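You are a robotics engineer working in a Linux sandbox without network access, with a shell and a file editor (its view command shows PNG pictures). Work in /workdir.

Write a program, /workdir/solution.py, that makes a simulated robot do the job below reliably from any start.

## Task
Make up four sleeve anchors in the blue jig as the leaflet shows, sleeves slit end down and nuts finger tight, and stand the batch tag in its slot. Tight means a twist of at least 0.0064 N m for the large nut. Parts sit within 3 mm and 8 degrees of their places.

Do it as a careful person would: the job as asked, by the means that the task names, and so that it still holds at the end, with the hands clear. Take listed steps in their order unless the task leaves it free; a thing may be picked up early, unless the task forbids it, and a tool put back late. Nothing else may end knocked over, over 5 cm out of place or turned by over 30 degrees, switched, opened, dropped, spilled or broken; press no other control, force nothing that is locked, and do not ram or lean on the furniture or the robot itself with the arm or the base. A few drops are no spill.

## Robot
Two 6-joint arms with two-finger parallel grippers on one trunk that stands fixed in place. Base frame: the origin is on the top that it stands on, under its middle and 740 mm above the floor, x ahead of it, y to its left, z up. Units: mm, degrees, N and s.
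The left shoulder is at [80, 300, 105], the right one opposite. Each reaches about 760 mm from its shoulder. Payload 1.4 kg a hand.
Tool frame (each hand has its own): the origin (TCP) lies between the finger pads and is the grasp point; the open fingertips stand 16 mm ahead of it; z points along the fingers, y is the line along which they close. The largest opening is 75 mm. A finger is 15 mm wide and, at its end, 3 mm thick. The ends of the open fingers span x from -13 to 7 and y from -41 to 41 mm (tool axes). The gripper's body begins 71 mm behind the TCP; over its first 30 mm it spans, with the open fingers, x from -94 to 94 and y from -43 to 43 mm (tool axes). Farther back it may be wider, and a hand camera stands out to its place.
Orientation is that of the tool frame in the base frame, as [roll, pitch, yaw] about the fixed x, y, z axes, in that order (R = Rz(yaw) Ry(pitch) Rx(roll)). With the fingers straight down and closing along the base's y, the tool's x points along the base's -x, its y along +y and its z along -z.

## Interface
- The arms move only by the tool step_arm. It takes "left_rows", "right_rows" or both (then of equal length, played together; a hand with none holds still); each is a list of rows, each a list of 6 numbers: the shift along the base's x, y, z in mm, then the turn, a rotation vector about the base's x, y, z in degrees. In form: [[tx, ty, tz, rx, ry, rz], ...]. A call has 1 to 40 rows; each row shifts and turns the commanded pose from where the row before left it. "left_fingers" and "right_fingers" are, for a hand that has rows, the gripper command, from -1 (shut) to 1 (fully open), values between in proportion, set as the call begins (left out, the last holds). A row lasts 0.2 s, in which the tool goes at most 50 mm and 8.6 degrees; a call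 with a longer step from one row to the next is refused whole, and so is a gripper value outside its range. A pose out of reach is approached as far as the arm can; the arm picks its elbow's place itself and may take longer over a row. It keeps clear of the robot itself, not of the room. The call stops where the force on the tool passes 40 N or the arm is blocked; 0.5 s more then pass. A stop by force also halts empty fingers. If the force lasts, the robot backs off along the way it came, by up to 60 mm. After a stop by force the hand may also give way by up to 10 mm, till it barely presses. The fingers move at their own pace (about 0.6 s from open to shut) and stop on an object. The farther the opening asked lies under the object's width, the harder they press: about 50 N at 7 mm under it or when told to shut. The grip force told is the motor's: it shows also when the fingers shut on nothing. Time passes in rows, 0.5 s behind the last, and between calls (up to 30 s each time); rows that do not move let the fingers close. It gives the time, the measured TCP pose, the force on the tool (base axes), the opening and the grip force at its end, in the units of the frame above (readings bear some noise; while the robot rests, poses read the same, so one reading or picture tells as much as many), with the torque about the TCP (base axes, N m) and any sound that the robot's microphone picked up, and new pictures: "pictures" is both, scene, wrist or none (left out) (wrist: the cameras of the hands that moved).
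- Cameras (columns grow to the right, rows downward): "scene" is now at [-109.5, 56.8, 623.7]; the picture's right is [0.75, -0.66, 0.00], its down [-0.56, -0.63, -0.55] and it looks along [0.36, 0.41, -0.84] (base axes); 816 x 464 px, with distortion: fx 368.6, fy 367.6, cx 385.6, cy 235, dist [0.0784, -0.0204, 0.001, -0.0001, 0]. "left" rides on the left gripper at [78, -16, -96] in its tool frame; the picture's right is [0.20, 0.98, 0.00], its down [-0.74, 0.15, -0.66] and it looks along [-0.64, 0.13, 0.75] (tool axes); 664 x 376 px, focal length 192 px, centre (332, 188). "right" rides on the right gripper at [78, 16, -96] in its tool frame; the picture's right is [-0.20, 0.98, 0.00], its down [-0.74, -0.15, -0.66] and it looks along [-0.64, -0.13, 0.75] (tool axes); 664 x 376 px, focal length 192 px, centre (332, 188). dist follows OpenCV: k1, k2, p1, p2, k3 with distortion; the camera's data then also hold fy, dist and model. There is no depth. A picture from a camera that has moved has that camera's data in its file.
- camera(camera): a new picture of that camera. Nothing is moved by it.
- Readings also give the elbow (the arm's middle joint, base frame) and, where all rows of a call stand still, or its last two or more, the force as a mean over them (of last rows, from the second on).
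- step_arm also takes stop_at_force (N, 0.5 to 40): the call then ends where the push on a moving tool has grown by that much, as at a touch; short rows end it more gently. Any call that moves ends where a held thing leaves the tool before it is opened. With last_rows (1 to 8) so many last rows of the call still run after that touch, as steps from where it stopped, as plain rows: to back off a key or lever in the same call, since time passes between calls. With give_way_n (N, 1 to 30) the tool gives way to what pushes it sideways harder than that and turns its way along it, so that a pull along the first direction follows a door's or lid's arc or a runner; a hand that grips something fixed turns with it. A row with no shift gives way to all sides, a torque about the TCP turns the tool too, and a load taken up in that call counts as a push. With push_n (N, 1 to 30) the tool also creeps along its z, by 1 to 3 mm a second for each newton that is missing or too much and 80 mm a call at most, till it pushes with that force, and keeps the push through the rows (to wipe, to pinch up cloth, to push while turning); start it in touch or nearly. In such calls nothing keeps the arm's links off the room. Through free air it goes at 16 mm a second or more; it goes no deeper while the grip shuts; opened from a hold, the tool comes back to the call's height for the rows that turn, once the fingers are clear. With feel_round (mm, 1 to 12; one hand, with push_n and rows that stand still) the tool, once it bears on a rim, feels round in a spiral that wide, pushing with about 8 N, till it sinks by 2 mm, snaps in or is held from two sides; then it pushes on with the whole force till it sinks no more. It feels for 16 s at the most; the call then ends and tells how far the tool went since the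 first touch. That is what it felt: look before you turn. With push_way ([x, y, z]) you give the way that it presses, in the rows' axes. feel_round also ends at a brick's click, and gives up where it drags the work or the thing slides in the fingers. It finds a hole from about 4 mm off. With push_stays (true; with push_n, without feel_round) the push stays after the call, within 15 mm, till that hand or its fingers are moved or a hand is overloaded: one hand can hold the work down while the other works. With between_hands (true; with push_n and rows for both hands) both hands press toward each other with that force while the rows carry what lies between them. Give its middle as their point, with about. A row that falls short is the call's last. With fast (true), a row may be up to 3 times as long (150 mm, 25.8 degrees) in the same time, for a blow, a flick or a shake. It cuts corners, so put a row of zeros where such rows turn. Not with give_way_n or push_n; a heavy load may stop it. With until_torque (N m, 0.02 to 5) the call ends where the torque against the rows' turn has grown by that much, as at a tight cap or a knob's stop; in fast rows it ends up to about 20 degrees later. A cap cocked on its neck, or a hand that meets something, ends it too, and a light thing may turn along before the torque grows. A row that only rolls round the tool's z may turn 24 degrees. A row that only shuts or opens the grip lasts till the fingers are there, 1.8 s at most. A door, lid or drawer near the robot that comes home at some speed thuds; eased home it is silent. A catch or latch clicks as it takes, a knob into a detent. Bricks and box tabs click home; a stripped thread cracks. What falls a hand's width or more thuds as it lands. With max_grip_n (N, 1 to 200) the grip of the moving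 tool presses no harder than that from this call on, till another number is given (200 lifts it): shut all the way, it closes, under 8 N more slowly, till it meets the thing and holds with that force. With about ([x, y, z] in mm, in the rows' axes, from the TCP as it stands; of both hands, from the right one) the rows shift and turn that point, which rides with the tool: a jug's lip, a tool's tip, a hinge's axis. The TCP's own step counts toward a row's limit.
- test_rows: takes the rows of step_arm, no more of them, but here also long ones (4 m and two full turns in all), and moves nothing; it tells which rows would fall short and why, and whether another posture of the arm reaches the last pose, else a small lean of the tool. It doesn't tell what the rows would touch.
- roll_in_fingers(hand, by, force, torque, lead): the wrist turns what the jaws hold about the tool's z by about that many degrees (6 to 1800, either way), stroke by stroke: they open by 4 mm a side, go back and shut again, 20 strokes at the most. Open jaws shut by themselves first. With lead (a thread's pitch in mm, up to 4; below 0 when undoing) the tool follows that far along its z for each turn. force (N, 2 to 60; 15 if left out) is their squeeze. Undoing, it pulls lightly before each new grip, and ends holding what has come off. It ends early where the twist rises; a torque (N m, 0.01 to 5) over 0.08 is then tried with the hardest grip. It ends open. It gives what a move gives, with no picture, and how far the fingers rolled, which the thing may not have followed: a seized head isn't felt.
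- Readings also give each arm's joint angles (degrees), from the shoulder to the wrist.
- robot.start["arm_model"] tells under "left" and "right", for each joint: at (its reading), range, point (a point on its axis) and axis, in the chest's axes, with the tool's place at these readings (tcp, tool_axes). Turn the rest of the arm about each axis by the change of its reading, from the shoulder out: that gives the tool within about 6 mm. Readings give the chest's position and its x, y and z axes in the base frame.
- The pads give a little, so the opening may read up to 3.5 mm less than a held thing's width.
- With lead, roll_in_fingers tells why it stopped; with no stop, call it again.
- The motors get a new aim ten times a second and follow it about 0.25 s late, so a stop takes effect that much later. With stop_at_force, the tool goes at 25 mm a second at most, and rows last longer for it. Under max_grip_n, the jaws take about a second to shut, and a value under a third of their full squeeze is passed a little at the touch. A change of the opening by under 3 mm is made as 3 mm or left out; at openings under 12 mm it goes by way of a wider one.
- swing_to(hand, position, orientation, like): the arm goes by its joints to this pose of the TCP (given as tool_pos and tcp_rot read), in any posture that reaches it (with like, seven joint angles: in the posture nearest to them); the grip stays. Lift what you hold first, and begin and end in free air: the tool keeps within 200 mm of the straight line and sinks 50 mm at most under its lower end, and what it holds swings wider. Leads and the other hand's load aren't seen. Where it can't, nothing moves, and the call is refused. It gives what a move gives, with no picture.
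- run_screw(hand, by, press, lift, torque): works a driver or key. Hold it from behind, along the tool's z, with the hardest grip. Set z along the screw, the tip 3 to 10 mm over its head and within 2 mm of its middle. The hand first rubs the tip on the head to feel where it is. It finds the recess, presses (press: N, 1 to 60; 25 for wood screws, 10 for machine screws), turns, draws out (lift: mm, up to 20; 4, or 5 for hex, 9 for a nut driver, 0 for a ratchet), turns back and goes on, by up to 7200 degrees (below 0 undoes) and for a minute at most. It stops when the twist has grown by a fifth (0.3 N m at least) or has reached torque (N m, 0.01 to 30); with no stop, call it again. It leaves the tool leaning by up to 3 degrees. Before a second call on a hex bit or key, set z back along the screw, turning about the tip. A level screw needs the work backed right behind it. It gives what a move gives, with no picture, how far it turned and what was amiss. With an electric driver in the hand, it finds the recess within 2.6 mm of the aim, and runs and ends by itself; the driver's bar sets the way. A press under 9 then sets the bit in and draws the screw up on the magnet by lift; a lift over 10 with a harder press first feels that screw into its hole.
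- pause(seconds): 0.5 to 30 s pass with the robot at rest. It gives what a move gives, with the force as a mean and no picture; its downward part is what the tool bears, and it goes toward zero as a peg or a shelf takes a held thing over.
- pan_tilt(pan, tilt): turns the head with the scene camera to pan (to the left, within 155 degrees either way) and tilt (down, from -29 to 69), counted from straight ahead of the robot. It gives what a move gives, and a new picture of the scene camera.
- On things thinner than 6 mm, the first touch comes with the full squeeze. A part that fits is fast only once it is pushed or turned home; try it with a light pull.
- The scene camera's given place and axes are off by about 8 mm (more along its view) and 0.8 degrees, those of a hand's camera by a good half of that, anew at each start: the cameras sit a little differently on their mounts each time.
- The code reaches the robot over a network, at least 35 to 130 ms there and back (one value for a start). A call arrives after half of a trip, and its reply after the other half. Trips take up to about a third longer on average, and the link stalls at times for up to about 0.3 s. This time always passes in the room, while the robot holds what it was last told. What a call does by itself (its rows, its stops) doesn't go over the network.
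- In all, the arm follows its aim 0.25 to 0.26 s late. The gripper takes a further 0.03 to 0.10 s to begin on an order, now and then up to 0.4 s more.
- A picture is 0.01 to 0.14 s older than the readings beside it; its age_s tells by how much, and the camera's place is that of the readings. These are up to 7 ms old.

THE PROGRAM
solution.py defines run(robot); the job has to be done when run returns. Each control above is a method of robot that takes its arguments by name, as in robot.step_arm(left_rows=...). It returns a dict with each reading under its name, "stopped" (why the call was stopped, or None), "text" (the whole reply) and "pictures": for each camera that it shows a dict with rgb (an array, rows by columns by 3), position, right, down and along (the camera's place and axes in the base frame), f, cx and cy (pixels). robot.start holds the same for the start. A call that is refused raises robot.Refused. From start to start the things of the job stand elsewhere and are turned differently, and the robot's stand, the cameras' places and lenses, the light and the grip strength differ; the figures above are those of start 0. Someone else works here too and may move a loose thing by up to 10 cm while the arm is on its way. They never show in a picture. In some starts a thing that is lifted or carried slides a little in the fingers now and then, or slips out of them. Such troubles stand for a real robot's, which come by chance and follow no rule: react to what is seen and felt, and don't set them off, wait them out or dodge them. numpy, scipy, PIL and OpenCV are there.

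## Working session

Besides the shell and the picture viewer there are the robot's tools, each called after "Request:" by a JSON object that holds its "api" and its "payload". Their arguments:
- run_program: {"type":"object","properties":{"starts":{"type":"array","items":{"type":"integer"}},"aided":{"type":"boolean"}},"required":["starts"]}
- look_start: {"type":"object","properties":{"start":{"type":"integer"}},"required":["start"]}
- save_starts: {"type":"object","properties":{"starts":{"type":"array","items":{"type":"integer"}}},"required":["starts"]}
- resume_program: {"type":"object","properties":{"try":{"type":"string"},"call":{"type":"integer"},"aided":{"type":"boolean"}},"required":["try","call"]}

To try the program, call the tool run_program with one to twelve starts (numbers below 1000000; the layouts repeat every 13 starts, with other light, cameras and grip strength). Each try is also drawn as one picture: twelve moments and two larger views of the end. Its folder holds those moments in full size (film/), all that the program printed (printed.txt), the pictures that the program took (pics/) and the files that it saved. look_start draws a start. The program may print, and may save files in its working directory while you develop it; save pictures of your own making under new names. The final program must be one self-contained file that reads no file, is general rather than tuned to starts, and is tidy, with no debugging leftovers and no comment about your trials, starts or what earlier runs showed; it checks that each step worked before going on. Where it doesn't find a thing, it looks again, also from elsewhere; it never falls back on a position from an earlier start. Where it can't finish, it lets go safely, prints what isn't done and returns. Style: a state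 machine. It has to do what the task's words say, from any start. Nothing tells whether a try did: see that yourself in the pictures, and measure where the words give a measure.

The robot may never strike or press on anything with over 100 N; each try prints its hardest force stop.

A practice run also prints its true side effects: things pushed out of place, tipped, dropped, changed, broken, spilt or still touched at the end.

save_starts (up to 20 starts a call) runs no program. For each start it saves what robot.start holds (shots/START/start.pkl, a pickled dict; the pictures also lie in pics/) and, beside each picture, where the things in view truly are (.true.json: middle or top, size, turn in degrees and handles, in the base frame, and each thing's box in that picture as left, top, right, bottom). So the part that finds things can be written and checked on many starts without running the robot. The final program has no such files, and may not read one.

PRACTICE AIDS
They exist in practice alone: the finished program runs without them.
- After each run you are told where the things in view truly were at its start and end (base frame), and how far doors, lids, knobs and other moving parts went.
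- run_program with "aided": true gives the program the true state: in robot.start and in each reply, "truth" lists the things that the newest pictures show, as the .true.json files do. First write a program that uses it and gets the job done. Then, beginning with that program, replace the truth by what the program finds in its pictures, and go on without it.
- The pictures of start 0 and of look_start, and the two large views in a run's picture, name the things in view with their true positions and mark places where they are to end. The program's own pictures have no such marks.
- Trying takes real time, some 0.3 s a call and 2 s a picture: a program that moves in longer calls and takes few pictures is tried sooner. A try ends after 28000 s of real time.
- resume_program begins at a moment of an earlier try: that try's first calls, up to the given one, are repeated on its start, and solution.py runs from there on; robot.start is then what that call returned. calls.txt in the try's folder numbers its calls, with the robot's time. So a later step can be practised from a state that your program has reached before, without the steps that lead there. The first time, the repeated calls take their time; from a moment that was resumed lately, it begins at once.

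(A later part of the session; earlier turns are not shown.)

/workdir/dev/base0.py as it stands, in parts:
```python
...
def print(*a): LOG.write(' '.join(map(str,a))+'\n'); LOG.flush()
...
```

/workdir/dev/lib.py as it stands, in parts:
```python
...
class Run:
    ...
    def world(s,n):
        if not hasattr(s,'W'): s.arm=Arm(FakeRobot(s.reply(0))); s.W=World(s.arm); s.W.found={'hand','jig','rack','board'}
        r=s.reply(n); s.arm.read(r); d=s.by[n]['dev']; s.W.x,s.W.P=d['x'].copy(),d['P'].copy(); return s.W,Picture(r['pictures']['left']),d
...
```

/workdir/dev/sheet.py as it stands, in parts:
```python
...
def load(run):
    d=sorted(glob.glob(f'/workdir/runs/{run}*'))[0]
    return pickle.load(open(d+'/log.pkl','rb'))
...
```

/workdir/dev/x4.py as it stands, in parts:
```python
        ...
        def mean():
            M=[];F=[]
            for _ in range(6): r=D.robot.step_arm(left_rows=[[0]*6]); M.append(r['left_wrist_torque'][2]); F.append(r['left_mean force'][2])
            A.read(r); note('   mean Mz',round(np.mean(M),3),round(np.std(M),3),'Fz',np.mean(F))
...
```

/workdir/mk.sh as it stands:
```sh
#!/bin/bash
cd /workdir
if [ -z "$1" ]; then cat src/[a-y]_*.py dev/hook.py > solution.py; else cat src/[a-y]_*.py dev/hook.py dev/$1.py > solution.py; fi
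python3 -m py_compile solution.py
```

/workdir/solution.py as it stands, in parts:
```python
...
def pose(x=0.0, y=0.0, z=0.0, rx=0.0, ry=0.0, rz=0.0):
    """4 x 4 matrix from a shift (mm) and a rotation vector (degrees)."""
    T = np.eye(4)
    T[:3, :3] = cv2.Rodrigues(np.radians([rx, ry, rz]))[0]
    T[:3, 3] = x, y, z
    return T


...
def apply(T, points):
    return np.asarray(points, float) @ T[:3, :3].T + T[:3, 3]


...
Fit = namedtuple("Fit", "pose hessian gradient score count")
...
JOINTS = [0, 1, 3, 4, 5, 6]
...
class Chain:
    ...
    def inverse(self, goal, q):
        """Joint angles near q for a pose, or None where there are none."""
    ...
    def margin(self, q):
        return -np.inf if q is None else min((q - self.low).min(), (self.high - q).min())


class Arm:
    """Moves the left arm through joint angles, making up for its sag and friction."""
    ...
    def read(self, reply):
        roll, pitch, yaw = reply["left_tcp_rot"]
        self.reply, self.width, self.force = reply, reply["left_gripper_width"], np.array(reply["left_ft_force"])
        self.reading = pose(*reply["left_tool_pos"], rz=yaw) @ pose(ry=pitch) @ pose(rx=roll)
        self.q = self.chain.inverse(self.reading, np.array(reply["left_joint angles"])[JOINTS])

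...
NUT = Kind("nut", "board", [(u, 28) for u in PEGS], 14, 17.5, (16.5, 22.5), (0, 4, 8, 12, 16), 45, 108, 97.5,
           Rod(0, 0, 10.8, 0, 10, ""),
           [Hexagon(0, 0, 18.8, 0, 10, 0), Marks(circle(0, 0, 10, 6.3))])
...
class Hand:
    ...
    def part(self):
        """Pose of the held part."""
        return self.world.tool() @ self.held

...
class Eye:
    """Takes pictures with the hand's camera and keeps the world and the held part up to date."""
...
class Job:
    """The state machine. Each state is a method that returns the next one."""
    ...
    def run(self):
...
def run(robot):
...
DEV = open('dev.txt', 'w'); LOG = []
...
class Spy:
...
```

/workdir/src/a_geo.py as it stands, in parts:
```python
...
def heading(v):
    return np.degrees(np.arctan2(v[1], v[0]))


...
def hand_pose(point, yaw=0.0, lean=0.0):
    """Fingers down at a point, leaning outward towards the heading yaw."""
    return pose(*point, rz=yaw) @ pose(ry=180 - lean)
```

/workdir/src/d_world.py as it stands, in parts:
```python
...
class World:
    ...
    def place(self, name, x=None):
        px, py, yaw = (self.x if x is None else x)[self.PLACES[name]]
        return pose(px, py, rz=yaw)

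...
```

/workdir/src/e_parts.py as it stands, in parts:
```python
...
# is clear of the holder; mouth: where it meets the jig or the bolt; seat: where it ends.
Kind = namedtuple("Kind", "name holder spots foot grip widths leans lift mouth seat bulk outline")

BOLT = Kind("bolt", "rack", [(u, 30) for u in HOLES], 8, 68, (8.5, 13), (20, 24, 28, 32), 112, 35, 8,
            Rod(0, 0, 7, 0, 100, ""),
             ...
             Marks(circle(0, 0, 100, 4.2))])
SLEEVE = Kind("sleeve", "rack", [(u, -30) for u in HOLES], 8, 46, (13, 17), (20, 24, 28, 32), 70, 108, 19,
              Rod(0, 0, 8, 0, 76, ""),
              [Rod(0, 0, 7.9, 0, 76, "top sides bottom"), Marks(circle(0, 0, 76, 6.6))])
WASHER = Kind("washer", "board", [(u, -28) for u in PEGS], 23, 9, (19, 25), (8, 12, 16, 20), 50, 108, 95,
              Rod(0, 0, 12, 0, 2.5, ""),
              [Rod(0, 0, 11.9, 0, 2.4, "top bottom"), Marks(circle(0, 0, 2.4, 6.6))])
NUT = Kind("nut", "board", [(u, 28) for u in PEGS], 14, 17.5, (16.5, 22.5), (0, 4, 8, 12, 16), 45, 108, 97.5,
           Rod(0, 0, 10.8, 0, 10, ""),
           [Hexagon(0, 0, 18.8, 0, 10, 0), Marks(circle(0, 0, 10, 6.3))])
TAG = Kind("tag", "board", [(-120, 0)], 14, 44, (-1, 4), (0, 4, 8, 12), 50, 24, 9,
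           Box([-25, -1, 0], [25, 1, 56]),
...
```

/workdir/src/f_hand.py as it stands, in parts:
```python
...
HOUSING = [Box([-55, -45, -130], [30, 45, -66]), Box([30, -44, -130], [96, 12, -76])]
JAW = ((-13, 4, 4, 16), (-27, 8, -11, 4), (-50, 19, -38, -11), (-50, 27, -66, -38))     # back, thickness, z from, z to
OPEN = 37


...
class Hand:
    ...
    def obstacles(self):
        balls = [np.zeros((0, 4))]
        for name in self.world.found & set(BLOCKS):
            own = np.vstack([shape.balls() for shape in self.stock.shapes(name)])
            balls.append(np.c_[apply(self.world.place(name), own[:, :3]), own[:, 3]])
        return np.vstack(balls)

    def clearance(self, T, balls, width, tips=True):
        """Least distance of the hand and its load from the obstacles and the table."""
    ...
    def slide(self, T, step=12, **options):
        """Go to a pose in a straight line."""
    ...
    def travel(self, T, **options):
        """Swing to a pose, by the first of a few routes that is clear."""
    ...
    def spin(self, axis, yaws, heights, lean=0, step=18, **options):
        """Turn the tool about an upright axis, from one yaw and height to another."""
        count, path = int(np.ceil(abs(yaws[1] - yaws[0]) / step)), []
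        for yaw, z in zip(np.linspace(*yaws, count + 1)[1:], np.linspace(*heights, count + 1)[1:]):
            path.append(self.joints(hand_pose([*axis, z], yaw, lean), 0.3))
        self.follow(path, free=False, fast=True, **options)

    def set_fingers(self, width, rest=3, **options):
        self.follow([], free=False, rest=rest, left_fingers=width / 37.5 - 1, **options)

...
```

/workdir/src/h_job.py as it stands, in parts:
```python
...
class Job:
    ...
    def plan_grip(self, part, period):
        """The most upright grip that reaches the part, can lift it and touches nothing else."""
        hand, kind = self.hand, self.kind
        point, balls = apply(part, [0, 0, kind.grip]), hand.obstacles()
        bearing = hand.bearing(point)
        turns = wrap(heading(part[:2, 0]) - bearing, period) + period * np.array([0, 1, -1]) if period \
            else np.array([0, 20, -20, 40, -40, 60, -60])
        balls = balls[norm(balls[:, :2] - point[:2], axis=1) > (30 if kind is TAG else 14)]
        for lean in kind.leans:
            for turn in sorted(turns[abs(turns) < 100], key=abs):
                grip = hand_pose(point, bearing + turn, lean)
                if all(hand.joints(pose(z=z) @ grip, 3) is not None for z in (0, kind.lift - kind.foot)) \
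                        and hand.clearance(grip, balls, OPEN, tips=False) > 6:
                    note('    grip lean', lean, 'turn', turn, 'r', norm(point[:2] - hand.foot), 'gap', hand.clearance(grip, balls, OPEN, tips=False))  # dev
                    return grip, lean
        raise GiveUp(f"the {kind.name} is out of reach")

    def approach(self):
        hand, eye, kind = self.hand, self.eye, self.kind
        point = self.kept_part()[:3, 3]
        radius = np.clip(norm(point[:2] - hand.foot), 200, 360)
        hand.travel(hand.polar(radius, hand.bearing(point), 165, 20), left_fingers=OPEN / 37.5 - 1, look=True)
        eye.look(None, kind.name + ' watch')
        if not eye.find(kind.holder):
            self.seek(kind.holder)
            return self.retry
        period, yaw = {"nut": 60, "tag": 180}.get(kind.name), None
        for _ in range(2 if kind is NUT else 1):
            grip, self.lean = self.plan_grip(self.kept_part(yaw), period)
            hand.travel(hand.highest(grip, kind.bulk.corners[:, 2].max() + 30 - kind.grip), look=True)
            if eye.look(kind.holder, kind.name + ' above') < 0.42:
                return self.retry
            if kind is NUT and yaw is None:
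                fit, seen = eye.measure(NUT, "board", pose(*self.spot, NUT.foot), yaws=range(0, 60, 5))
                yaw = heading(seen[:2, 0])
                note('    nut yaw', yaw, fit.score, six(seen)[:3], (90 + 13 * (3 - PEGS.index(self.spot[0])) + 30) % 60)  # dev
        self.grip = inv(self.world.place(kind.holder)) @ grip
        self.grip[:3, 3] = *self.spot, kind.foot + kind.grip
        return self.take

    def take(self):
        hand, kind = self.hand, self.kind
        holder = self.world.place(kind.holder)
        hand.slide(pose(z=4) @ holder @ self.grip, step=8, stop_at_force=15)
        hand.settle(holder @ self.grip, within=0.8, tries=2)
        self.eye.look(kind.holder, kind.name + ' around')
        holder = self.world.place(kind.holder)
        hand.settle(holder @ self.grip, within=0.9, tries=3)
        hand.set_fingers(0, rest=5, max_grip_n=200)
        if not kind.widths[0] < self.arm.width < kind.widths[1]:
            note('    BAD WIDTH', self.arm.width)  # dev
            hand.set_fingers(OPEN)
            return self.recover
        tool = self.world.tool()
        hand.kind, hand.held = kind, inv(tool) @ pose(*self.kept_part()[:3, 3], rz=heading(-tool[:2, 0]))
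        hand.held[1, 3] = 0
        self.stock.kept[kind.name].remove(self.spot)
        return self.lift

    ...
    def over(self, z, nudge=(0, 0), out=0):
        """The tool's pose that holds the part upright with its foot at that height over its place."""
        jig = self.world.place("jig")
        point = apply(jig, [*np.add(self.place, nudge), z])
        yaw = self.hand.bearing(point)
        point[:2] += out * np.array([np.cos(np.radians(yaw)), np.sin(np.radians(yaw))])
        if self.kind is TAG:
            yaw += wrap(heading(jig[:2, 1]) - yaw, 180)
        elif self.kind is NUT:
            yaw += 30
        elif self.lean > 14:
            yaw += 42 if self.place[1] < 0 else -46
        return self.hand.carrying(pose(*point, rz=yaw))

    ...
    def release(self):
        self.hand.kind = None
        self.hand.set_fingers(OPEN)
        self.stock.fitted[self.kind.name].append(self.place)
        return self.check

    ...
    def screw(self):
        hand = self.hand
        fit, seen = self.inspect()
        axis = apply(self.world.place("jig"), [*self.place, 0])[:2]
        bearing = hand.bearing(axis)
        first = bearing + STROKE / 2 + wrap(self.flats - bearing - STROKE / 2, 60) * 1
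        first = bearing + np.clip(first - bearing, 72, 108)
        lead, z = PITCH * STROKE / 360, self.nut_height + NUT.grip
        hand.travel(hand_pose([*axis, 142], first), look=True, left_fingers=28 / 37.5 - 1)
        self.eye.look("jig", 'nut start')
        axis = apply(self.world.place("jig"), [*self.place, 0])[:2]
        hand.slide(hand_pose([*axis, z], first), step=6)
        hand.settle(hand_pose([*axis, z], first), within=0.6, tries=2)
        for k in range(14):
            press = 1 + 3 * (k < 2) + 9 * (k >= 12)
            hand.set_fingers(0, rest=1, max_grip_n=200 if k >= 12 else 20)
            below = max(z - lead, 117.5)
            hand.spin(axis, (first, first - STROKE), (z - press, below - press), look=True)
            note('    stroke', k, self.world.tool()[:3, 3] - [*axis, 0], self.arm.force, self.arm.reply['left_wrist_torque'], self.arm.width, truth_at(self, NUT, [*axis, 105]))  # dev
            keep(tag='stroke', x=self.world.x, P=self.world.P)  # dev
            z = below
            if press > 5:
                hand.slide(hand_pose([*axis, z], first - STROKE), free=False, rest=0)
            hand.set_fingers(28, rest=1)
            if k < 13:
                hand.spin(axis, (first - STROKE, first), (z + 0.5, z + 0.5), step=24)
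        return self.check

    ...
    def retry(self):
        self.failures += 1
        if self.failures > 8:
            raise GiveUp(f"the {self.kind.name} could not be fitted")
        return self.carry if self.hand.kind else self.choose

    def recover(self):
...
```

```bash
cd /workdir && cat > dev/dry.py <<'E'
import sys,os,pickle,glob,json,time
os.makedirs('/workdir/tmp/dry',exist_ok=True); os.chdir('/workdir/tmp/dry')
exec(compile(open('/workdir/solution.py').read(),'/workdir/solution.py','exec'))
from scipy.spatial.transform import Rotation as Rot
def blocks(s):
    T=json.load(open(glob.glob(f'/workdir/shots/{s}/pics/*scene.true.json')[0]))['things']
    for f in glob.glob(f'/workdir/shots/{s}/pics/*left.true.json'): T+=json.load(open(f))['things']
    tag=[t for t in T if 'tag' in t['name']][0]; yaw=tag['yaw']-90; board=(*apply(pose(*tag['centre'][:2],rz=yaw),[120,0,0])[:2],yaw)
    P=np.unique([t['centre'][:2] for t in T if 'bolt' in t['name']]+[t['centre'][:2] for t in T if 'sleeve' in t['name']],axis=0); yaw=[t for t in T if 'bolt' in t['name']][0]['yaw']-90
    L=apply(pose(rz=-yaw),np.c_[P,P[:,0]*0]); c=(L.max(0)+L.min(0))/2; rack=(*apply(pose(rz=yaw),c)[:2],yaw)
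    return rack,board,len(P)
class Fake:
    Refused=Exception
    def __init__(s,start):
        s.start=start; s.arm=Arm(s); s.T=s.arm.reading.copy(); s.q=s.arm.q; s.t=0; s.w=75; s.minm=99
    def step_arm(s,left_rows,left_fingers=None,fast=False,**kw):
        assert 0<len(left_rows)<=40,len(left_rows)
        for r in left_rows:
            assert norm(r[:3])<=50*(1+2*fast) and norm(r[3:])<=8.6*(1+2*fast),(r,fast)
            p=s.T[:3,3]+r[:3]; s.T=pose(0,0,0,*r[3:])@s.T; s.T[:3,3]=p; s.q=s.arm.chain.inverse(s.T,s.q); s.t+=.2
            s.minm=min(s.minm,s.arm.chain.margin(s.q))
        s.t+=.7
        if left_fingers is not None: s.w=(left_fingers+1)*37.5 or np.mean(J.kind.widths)
        a=np.zeros(7); a[JOINTS]=s.q
        return {'left_tcp_rot':Rot.from_matrix(s.T[:3,:3]).as_euler('xyz',True),'left_tool_pos':s.T[:3,3].copy(),'left_gripper_width':s.w,'left_ft_force':[0,0,0],'left_wrist_torque':0,'left_joint angles':a,'stopped':None,'text':'','time':s.t,'pictures':{}}
FRICTION=1e-6
Eye.look=lambda s,b=None,t='':1; Eye.gauge=lambda s:0
def find(s,b): s.world.found.add(b); return True
Eye.find=find
Eye.measure=lambda s,kind,block,part,**kw:(Fit(0,0,0,.8,50),part@pose(rz=np.random.uniform(0,60)*(kind is NUT)))
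low=Job.lower
def lower(s,heights,*a,**k):
    floor=s.kind.mouth if s.kind is NUT else s.kind.seat
    return low(s,[max(z,floor) for z in heights],*a,**k)
Job.lower=lower
for s in (map(int,sys.argv[1:]) if sys.argv[1:] else range(13)):
    st=pickle.load(open(f'/workdir/shots/{s}/start.pkl','rb')); rack,board,n=blocks(s); F=Fake(st); DEV=open(f'dev{s}.txt','w'); LOG.clear(); J=Job(Spy(F))
    J.world.x[23:32]=np.r_[201+14*(s%2),308,0,rack,board]; t0=time.time(); J.run(); DEV.close(); txt=open(f'dev{s}.txt').read().split('\n')
    print(s,n,'todo',len(J.todo),'t %.0f'%F.t,'calls',J.arm.robot.n,'cpu %.0f'%(time.time()-t0),'margin %.1f'%F.minm,'stops',sum('STOPPED' in l for l in txt),'gaps',sorted(float(l.split()[-1]) for l in txt if 'travel' in l)[:4],'legs',[sum(f'legs {k}' in l for l in txt) for k in (1,2,3)])
    print('    ',' '.join(f"{l.split()[2]}/{float(l.split()[4]):.0f}" for l in txt if 'grip lean' in l))
E
python3 dev/dry.py
```

```text
0 8 todo 0 t 1166 calls 618 cpu 8 margin 1.0 stops 0 gaps [8.98, 14.97, 14.97, 15.12] legs [67, 0, 0]
     20/0 20/0 20/0 20/0 20/0 20/0 20/0 20/0 8/0 8/0 8/0 8/0 0/13 0/-12 0/22 0/-24 0/-30 0/-27 0/-23 0/8 0/4
1 8 todo 0 t 1166 calls 618 cpu 8 margin 2.2 stops 0 gaps [14.97, 15.0, 15.02, 15.34] legs [67, 0, 0]
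     20/0 20/0 20/0 20/0 20/0 20/0 20/0 20/0 8/0 8/0 8/0 8/0 0/25 0/10 0/-27 0/16 0/-20 0/9 0/-15 0/20 0/17
2 8 todo 0 t 1192 calls 618 cpu 8 margin 2.5 stops 0 gaps [8.75, 8.98, 14.97, 15.03] legs [67, 0, 0]
     20/20 20/20 20/20 20/0 20/40 20/40 20/20 20/0 8/0 8/0 8/0 8/0 0/20 0/-3 0/27 0/-27 0/-26 0/27 0/-81 4/-68 0/12
3 8 todo 0 t 1150 calls 618 cpu 7 margin 2.7 stops 0 gaps [14.16, 14.5, 14.98, 15.01] legs [67, 0, 0]
     20/0 20/-20 20/40 20/0 20/0 20/-20 20/-20 20/0 8/0 8/0 8/0 8/0 0/9 0/15 0/18 0/-2 0/27 0/-8 0/-26 0/23 0/-1
4 8 todo 0 t 1177 calls 618 cpu 8 margin 2.5 stops 0 gaps [7.81, 8.02, 14.85, 14.99] legs [67, 0, 0]
     20/0 20/-20 20/-20 24/0 20/0 20/-20 20/-20 24/0 8/0 8/0 8/40 8/20 0/15 0/-24 0/28 0/4 0/-22 0/-24 0/-15 0/-1 0/1
5 8 todo 0 t 1162 calls 618 cpu 7 margin 2.1 stops 0 gaps [13.68, 14.98, 14.98, 14.98] legs [67, 0, 0]
     20/0 20/-20 20/-20 20/0 20/0 20/-20 20/-20 20/0 8/0 8/0 8/0 8/0 0/15 0/-27 0/26 0/6 0/-25 0/2 0/-18 0/4 0/3
Stopping: the washer is out of reach.
Not done: the washer at 84 mm along the jig.
Not done: the washer at -84 mm along the jig.
Not done: the nut at 28 mm along the jig.
Not done: the nut at -28 mm along the jig.
Not done: the nut at 84 mm along the jig.
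Not done: the nut at -84 mm along the jig.
Not done: the tag at 151 mm along the jig.
6 9 todo 7 t 482 calls 242 cpu 3 margin 3.9 stops 0 gaps [14.35, 15.05, 15.08, 16.19] legs [39, 0, 0]
     20/-20 20/-20 20/-20 20/0 20/-20 20/-20 20/-20 20/0 8/0 8/0
7 8 todo 0 t 1159 calls 618 cpu 7 margin 3.0 stops 0 gaps [13.93, 14.47, 14.97, 15.04] legs [67, 0, 0]
     20/0 20/0 20/-20 20/0 20/0 20/0 20/-20 20/0 8/0 8/0 8/0 8/0 0/-29 0/9 0/-21 0/7 0/-14 0/-10 0/-8 0/-21 0/22
8 8 todo 0 t 1169 calls 618 cpu 8 margin 2.6 stops 0 gaps [7.9, 7.99, 9.3, 14.06] legs [67, 0, 0]
     20/0 20/0 20/0 20/0 20/0 20/0 20/0 20/0 8/0 8/-20 8/0 8/-20 0/-6 0/13 0/6 0/-27 0/-18 0/10 0/-28 0/-6 0/-40
9 8 todo 0 t 1149 calls 618 cpu 7 margin 2.9 stops 0 gaps [14.15, 14.51, 14.99, 15.03] legs [67, 0, 0]
     20/0 20/0 20/0 20/0 20/0 20/0 20/0 20/0 8/0 8/0 8/0 8/0 0/-12 0/17 0/-6 0/-14 0/-1 0/11 0/-57 0/49 0/44
10 8 todo 0 t 1179 calls 618 cpu 8 margin 2.6 stops 0 gaps [8.78, 8.98, 14.97, 15.0] legs [67, 0, 0]
     20/-20 20/-20 20/40 20/0 20/-20 20/-20 20/40 20/0 8/0 8/0 8/0 8/0 0/-21 0/-29 0/-15 0/-25 0/50 0/-59 8/-6 8/10 0/33
11 8 todo 0 t 1165 calls 618 cpu 8 margin 3.0 stops 0 gaps [11.32, 14.07, 14.31, 14.58] legs [67, 0, 0]
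     20/0 20/0 20/0 20/0 20/0 20/0 20/0 20/0 8/0 8/0 8/0 8/0 0/-1 0/-3 0/7 0/-23 0/-9 0/16 0/15 0/-24 0/-18
12 8 todo 0 t 1155 calls 618 cpu 8 margin 2.5 stops 0 gaps [7.96, 8.4, 14.73, 14.98] legs [67, 0, 0]
     20/0 20/0 20/0 20/0 20/0 20/0 20/0 20/0 8/0 8/-20 8/0 8/0 0/-15 0/24 0/-7 0/24 0/-1 0/8 0/4 0/21 0/38
```

```bash
cd /workdir && python3 - <<'E'
s=open('src/h_job.py').read()
s=s.replace('''            yaw += 42 if self.place[1] < 0 else -46
''','''            yaw += 42 if yaw < heading(jig[:2, 0]) + 2 else -46
''')
open('src/h_job.py','w').write(s)
s=open('dev/dry.py').read()
s=s.replace("np.r_[201+14*(s%2),308,0,rack,board]","np.r_[201+14*(s%2),215 if s in (4,6) else 308,0,rack,board]")
s=s.replace("        a=np.zeros(7)","""        if J.kind and 'jig' in J.world.found:
            b=J.hand.obstacles(); b=b[norm(b[:,:2]-s.T[:2,3],axis=1)>25]; k=J.hand.kind; J.hand.kind=None; g=J.hand.clearance(s.T,b,s.w,False); J.hand.kind=k; s.gap[J.kind.name]=min(s.gap.get(J.kind.name,99),round(g))
        a=np.zeros(7)""").replace("s.minm=99","s.minm=99; s.gap={}").replace("'legs',[","F.gap,'legs',[")
open('dev/dry.py','w').write(s)
E
./mk.sh; python3 dev/dry.py
```

```text
0 8 todo 0 t 1162 calls 618 cpu 10 margin 2.5 stops 0 gaps [8.7, 8.98, 14.97, 14.97] {'bolt': 1, 'sleeve': -2, 'washer': 9, 'nut': 10, 'tag': -1} legs [67, 0, 0]
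     20/0 20/0 20/0 20/0 20/0 20/0 20/0 20/0 8/0 8/0 8/0 8/0 0/13 0/3 0/22 0/16 0/-30 0/-11 0/-23 0/3 0/4
1 8 todo 0 t 1164 calls 618 cpu 9 margin 2.5 stops 0 gaps [14.3, 14.48, 14.97, 15.0] {'bolt': 1, 'sleeve': -1, 'washer': 10, 'nut': 10, 'tag': -1} legs [67, 0, 0]
     20/0 20/0 20/0 20/0 20/0 20/0 20/0 20/0 8/0 8/0 8/0 8/0 0/25 0/7 0/-27 0/-24 0/-20 0/-13 0/-15 0/-19 0/17
2 8 todo 0 t 1197 calls 618 cpu 8 margin 1.0 stops 0 gaps [8.98, 14.97, 15.03, 15.05] {'bolt': 1, 'sleeve': -2, 'washer': 9, 'nut': 10, 'tag': -1} legs [67, 0, 0]
     20/20 20/20 20/20 20/0 20/40 20/40 20/20 20/0 8/0 8/0 8/0 8/0 0/20 0/-8 0/27 0/-18 0/-26 0/-21 0/-81 4/57 0/12
3 8 todo 0 t 1150 calls 618 cpu 8 margin 2.6 stops 0 gaps [14.16, 14.5, 14.98, 15.01] {'bolt': 1, 'sleeve': -1, 'washer': 10, 'nut': 10, 'tag': -1} legs [67, 0, 0]
     20/0 20/-20 20/40 20/0 20/0 20/-20 20/-20 20/0 8/0 8/0 8/0 8/0 0/9 0/8 0/18 0/-28 0/27 0/29 0/-26 0/22 0/-1
Stopping: no nut is left.
Not done: the nut at 84 mm along the jig.
Not done: the nut at -84 mm along the jig.
Not done: the tag at 151 mm along the jig.
4 8 todo 3 t 907 calls 479 cpu 6 margin 2.5 stops 2 gaps [13.69, 14.97, 14.99, 15.03] {'bolt': 5, 'sleeve': -1, 'washer': 9, 'nut': 10} legs [62, 0, 0]
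     20/0 20/-20 20/-20 24/0 20/0 20/-20 20/-20 24/0 8/0 8/0 8/0 8/0 0/15 0/18 0/28 0/20 0/-22 0/-28 0/-15 0/28
5 8 todo 0 t 1161 calls 618 cpu 8 margin 2.1 stops 0 gaps [13.68, 14.98, 14.98, 14.98] {'bolt': 1, 'sleeve': -1, 'washer': 9, 'nut': 10, 'tag': -1} legs [67, 0, 0]
     20/0 20/-20 20/-20 20/0 20/0 20/-20 20/-20 20/0 8/0 8/0 8/0 8/0 0/15 0/21 0/26 0/-18 0/-25 0/-9 0/-18 0/-2 0/3
6 9 todo 0 t 1172 calls 618 cpu 8 margin 3.0 stops 0 gaps [7.98, 13.75, 14.98, 15.04] {'bolt': 5, 'sleeve': -1, 'washer': 11, 'nut': 10, 'tag': -1} legs [67, 0, 0]
     20/-20 20/-20 20/-20 20/0 20/-20 20/-20 20/-20 20/0 8/0 8/0 8/0 8/0 0/3 0/-11 0/17 0/29 0/30 0/14 0/-20 0/-8 0/-14
7 8 todo 0 t 1159 calls 618 cpu 8 margin 2.1 stops 0 gaps [13.93, 14.97, 15.04, 15.05] {'bolt': 1, 'sleeve': -1, 'washer': 12, 'nut': 10, 'tag': -1} legs [67, 0, 0]
     20/0 20/0 20/-20 20/0 20/0 20/0 20/-20 20/0 8/0 8/0 8/0 8/0 0/-29 0/-25 0/-21 0/-20 0/-14 0/-17 0/-8 0/2 0/22
8 8 todo 0 t 1169 calls 618 cpu 8 margin 0.7 stops 0 gaps [7.9, 9.3, 14.06, 15.02] {'bolt': 1, 'sleeve': -2, 'washer': 6, 'nut': 8, 'tag': -1} legs [67, 0, 0]
     20/0 20/0 20/0 20/0 20/0 20/0 20/0 20/0 8/0 8/-20 8/0 8/-20 0/-6 0/-20 0/6 0/24 0/-18 0/15 0/-28 0/-9 0/-40
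9 8 todo 0 t 1149 calls 618 cpu 8 margin 3.1 stops 0 gaps [14.15, 14.51, 14.99, 15.03] {'bolt': 1, 'sleeve': -1, 'washer': 12, 'nut': 10, 'tag': -1} legs [67, 0, 0]
     20/0 20/0 20/0 20/0 20/0 20/0 20/0 20/0 8/0 8/0 8/0 8/0 0/-12 0/16 0/-6 0/18 0/-1 0/21 0/-57 0/52 0/44
10 8 todo 0 t 1175 calls 618 cpu 8 margin 2.6 stops 0 gaps [8.78, 8.98, 14.97, 15.0] {'bolt': 1, 'sleeve': -2, 'washer': 12, 'nut': 10, 'tag': -1} legs [67, 0, 0]
     20/-20 20/-20 20/40 20/0 20/-20 20/-20 20/40 20/0 8/0 8/0 8/0 8/0 0/-21 0/-29 0/-15 0/14 0/50 0/13 8/-6 8/-16 0/33
11 8 todo 0 t 1161 calls 618 cpu 8 margin 3.1 stops 0 gaps [11.32, 14.31, 14.58, 14.97] {'bolt': 1, 'sleeve': -1, 'washer': 7, 'nut': 10, 'tag': -1} legs [67, 0, 0]
     20/0 20/0 20/0 20/0 20/0 20/0 20/0 20/0 8/0 8/0 8/0 8/0 0/-1 0/-12 0/7 0/10 0/-9 0/-13 0/15 0/20 0/-18
12 8 todo 0 t 1156 calls 618 cpu 8 margin 2.5 stops 0 gaps [7.96, 8.4, 14.73, 14.98] {'bolt': 1, 'sleeve': -2, 'washer': 12, 'nut': 10, 'tag': -1} legs [67, 0, 0]
     20/0 20/0 20/0 20/0 20/0 20/0 20/0 20/0 8/0 8/-20 8/0 8/0 0/-15 0/10 0/-7 0/26 0/-1 0/-3 0/4 0/-27 0/38
```

```bash
cd /workdir && grep -n -B8 -A3 STOPPED tmp/dry/dev4.txt | cut -c1-150 | head -40
```

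```text
850-    down 108 err [0. 0. 0.]
851-START_THREAD nut (0, 84) t 855.40
852-      . 453 [201. 299. 121.] F [0 0 0] w 19.50  
853-      . 454 [201.  299.  125.1] F [0 0 0] w 19.50  
854-      . 455 [201.  299.  125.1] F [0 0 0] w 37.00  
855-SCREW nut (0, 84) t 860.10
856-      . 456 [201. 299. 142.] F [0 0 0] w 37.00  
857-    inspect 0.80/50 [ 0.    0.    0.    0.    0.   51.85] 
858:STOPPED out of reach
859-RECOVER nut (0, 84) t 861.60
860-      . 457 [201. 299. 142.] F [0 0 0] w 37.00  
861-RETRY nut (0, 84) t 862.70
--
894-    down 108 err [0. 0. 0.]
895-START_THREAD nut (0, 84) t 893.60
896-      . 473 [201. 299. 121.] F [0 0 0] w 19.50  
897-      . 474 [201.  299.  125.1] F [0 0 0] w 19.50  
898-      . 475 [201.  299.  125.1] F [0 0 0] w 37.00  
899-SCREW nut (0, 84) t 898.30
900-      . 476 [201. 299. 142.] F [0 0 0] w 37.00  
901-    inspect 0.80/50 [ 0.    0.    0.    0.    0.   50.12] 
902:STOPPED out of reach
903-RECOVER nut (0, 84) t 899.80
904-      . 477 [201. 299. 142.] F [0 0 0] w 37.00  
905-RETRY nut (0, 84) t 900.90
```

```bash
cd /workdir && python3 - <<'E'
s=open('src/h_job.py').read()
s=s.replace('''        hand.travel(hand_pose([*axis, 142], first), look=True, left_fingers=28 / 37.5 - 1)
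''','''        hand.slide(hand_pose([*axis, 134], bearing), left_fingers=28 / 37.5 - 1, rest=0)
        hand.spin(axis, (bearing, first), (134, 130), look=True)
''')
s=s.replace("hand.clearance(grip, balls, OPEN, tips=False)","hand.clearance(grip, balls, kind.opening, tips=False)")
s=s.replace("left_fingers=OPEN / 37.5 - 1, look=True)","left_fingers=kind.opening / 37.5 - 1, look=True)")
s=s.replace("            hand.set_fingers(OPEN)\n","            hand.set_fingers(kind.opening)\n").replace("self.hand.set_fingers(OPEN)","self.hand.set_fingers(self.kind.opening)").replace("hand.set_fingers(OPEN)","hand.set_fingers(NUT.opening)")
s=s.replace('''        return self.carry if self.hand.kind else self.choose
''','''        if self.place in self.stock.fitted[self.kind.name]:
            return self.screw if self.kind is NUT else self.check
        return self.carry if self.hand.kind else self.choose
''')
open('src/h_job.py','w').write(s)
s=open('src/e_parts.py').read()
s=s.replace("grip widths leans","grip opening widths leans").replace("8, 68, (8.5","8, 68, 30, (8.5").replace("8, 46, (13","8, 46, 31, (13").replace("23, 9, (19","23, 9, 37, (19").replace("14, 17.5, (16.5","14, 17.5, 35, (16.5").replace("14, 44, (-1","14, 44, 30, (-1")
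open('src/e_parts.py','w').write(s)
s=open('src/f_hand.py').read()
s=s.replace("""JAW = ((-13, 4, 4, 16), (-27, 8, -11, 4), (-50, 19, -38, -11), (-50, 27, -66, -38))     # back, thickness, z from, z to
OPEN = 37
""","""# A jaw in slices from its tip: how far back it reaches, its thickness, and from and to which z.
JAW = ((-13, 4, 4, 16), (-27, 8, -11, 4), (-42, 13, -25, -11), (-50, 19, -40, -25), (-50, 23, -52, -40),
       (-50, 27, -66, -52))
""")
open('src/f_hand.py','w').write(s)
E
./mk.sh; python3 dev/dry.py 2 4 6 8 | cut -c1-220
```

```text
2 8 todo 0 t 1188 calls 622 cpu 9 margin 2.5 stops 0 gaps [8.98, 14.42, 14.42, 14.53] {'bolt': 7, 'sleeve': 3, 'washer': 13, 'nut': 11, 'tag': -1} legs [63, 0, 0]
     20/0 20/0 20/0 20/0 20/20 20/20 20/20 20/0 8/0 8/0 8/0 8/0 0/20 0/17 0/27 0/-17 0/-26 0/-3 0/-81 0/80 0/12
4 8 todo 0 t 1165 calls 622 cpu 9 margin 3.0 stops 0 gaps [8.44, 13.69, 14.62, 14.74] {'bolt': 9, 'sleeve': 5, 'washer': 12, 'nut': 11, 'tag': -1} legs [63, 0, 0]
     20/0 20/0 20/0 24/0 20/0 20/0 20/0 24/0 8/0 8/0 8/0 8/0 0/15 0/-19 0/28 0/-6 0/-22 0/14 0/-15 0/-11 0/1
6 9 todo 0 t 1162 calls 622 cpu 9 margin 3.0 stops 0 gaps [7.98, 13.75, 14.54, 14.71] {'bolt': 7, 'sleeve': 5, 'washer': 13, 'nut': 11, 'tag': -1} legs [63, 0, 0]
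     20/0 20/0 20/0 20/0 20/0 20/0 20/0 20/0 8/0 8/0 8/0 8/0 0/3 0/-8 0/17 0/-24 0/30 0/28 0/-20 0/-3 0/-14
8 8 todo 0 t 1166 calls 622 cpu 9 margin 2.6 stops 0 gaps [7.99, 14.06, 14.42, 14.42] {'bolt': 7, 'sleeve': 3, 'washer': 9, 'nut': 11, 'tag': -1} legs [63, 0, 0]
     20/0 20/0 20/0 20/0 20/0 20/0 20/0 20/0 8/0 8/-20 8/0 8/-20 0/-6 0/8 0/6 0/-26 0/-18 0/3 0/-28 0/-39 0/-40
```

Request:
{"api": "run_program", "payload": {"starts": [1], "aided": true}}

```text
start 1: the program ran to its end; ended at 1315 s after 746 calls; force stops 0; side effects: none; picture: runs/016_start1/film.png
truly, at the start (base frame, mm): long anchor bolt middle [330.0, 58.0, 58.0], turned 115.0 degrees; long slit sleeve middle [355.0, 3.0, 46.0], turned 125.0 degrees; large washer middle [356.0, 565.0, 24.0], turned 93.0 degrees; long anchor bolt middle [280.0, 34.0, 58.0], turned 115.0 degrees; long slit sleeve middle [305.0, -20.0, 46.0], turned 90.0 degrees; large washer middle [300.0, 562.0, 24.0], turned 93.0 degrees; long anchor bolt middle [229.0, 11.0, 58.0], turned 115.0 degrees; long slit sleeve middle [254.0, -44.0, 46.0], turned 150.0 degrees; large washer middle [244.0, 560.0, 24.0], turned 93.0 degrees; long anchor bolt middle [178.0, -12.0, 58.0], turned 115.0 degrees; long slit sleeve middle [203.0, -67.0, 46.0], turned 115.0 degrees; large washer middle [188.0, 557.0, 24.0], turned 93.0 degrees; batch tag middle [129.0, 582.0, 42.0], turned 93.0 degrees; large nut middle [353.0, 621.0, 19.0], turned 93.0 degrees; large nut middle [297.0, 618.0, 19.0], turned 106.0 degrees; large nut middle [241.0, 615.0, 19.0], turned 119.0 degrees
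truly, at the end (base frame, mm): long anchor bolt middle [215.0, 226.0, 58.0], turned -72.0 degrees; long slit sleeve middle [215.0, 226.0, 57.0], turned -24.0 degrees; large washer middle [216.0, 226.0, 96.0], turned 173.0 degrees; long slit sleeve middle [216.0, 394.0, 57.0], turned -102.0 degrees; large washer middle [216.0, 394.0, 96.0], turned -157.0 degrees; long anchor bolt middle [215.0, 282.0, 58.0], turned -54.0 degrees; long slit sleeve middle [215.0, 282.0, 57.0], turned 32.0 degrees; large washer middle [215.0, 282.0, 96.0], turned -179.0 degrees; long anchor bolt middle [215.0, 338.0, 58.0], turned 124.0 degrees; long slit sleeve middle [215.0, 338.0, 56.0], turned 106.0 degrees; large washer middle [216.0, 338.0, 95.0], turned 152.0 degrees; large nut middle [215.0, 226.0, 103.0], turned -43.0 degrees; large nut middle [215.0, 394.0, 103.0], turned -11.0 degrees; large nut middle [215.0, 282.0, 103.0], turned -49.0 degrees; large nut middle [215.0, 338.0, 104.0], turned 54.0 degrees; red box middle [215.0, -280.0, 21.0], turned -176.0 degrees
```

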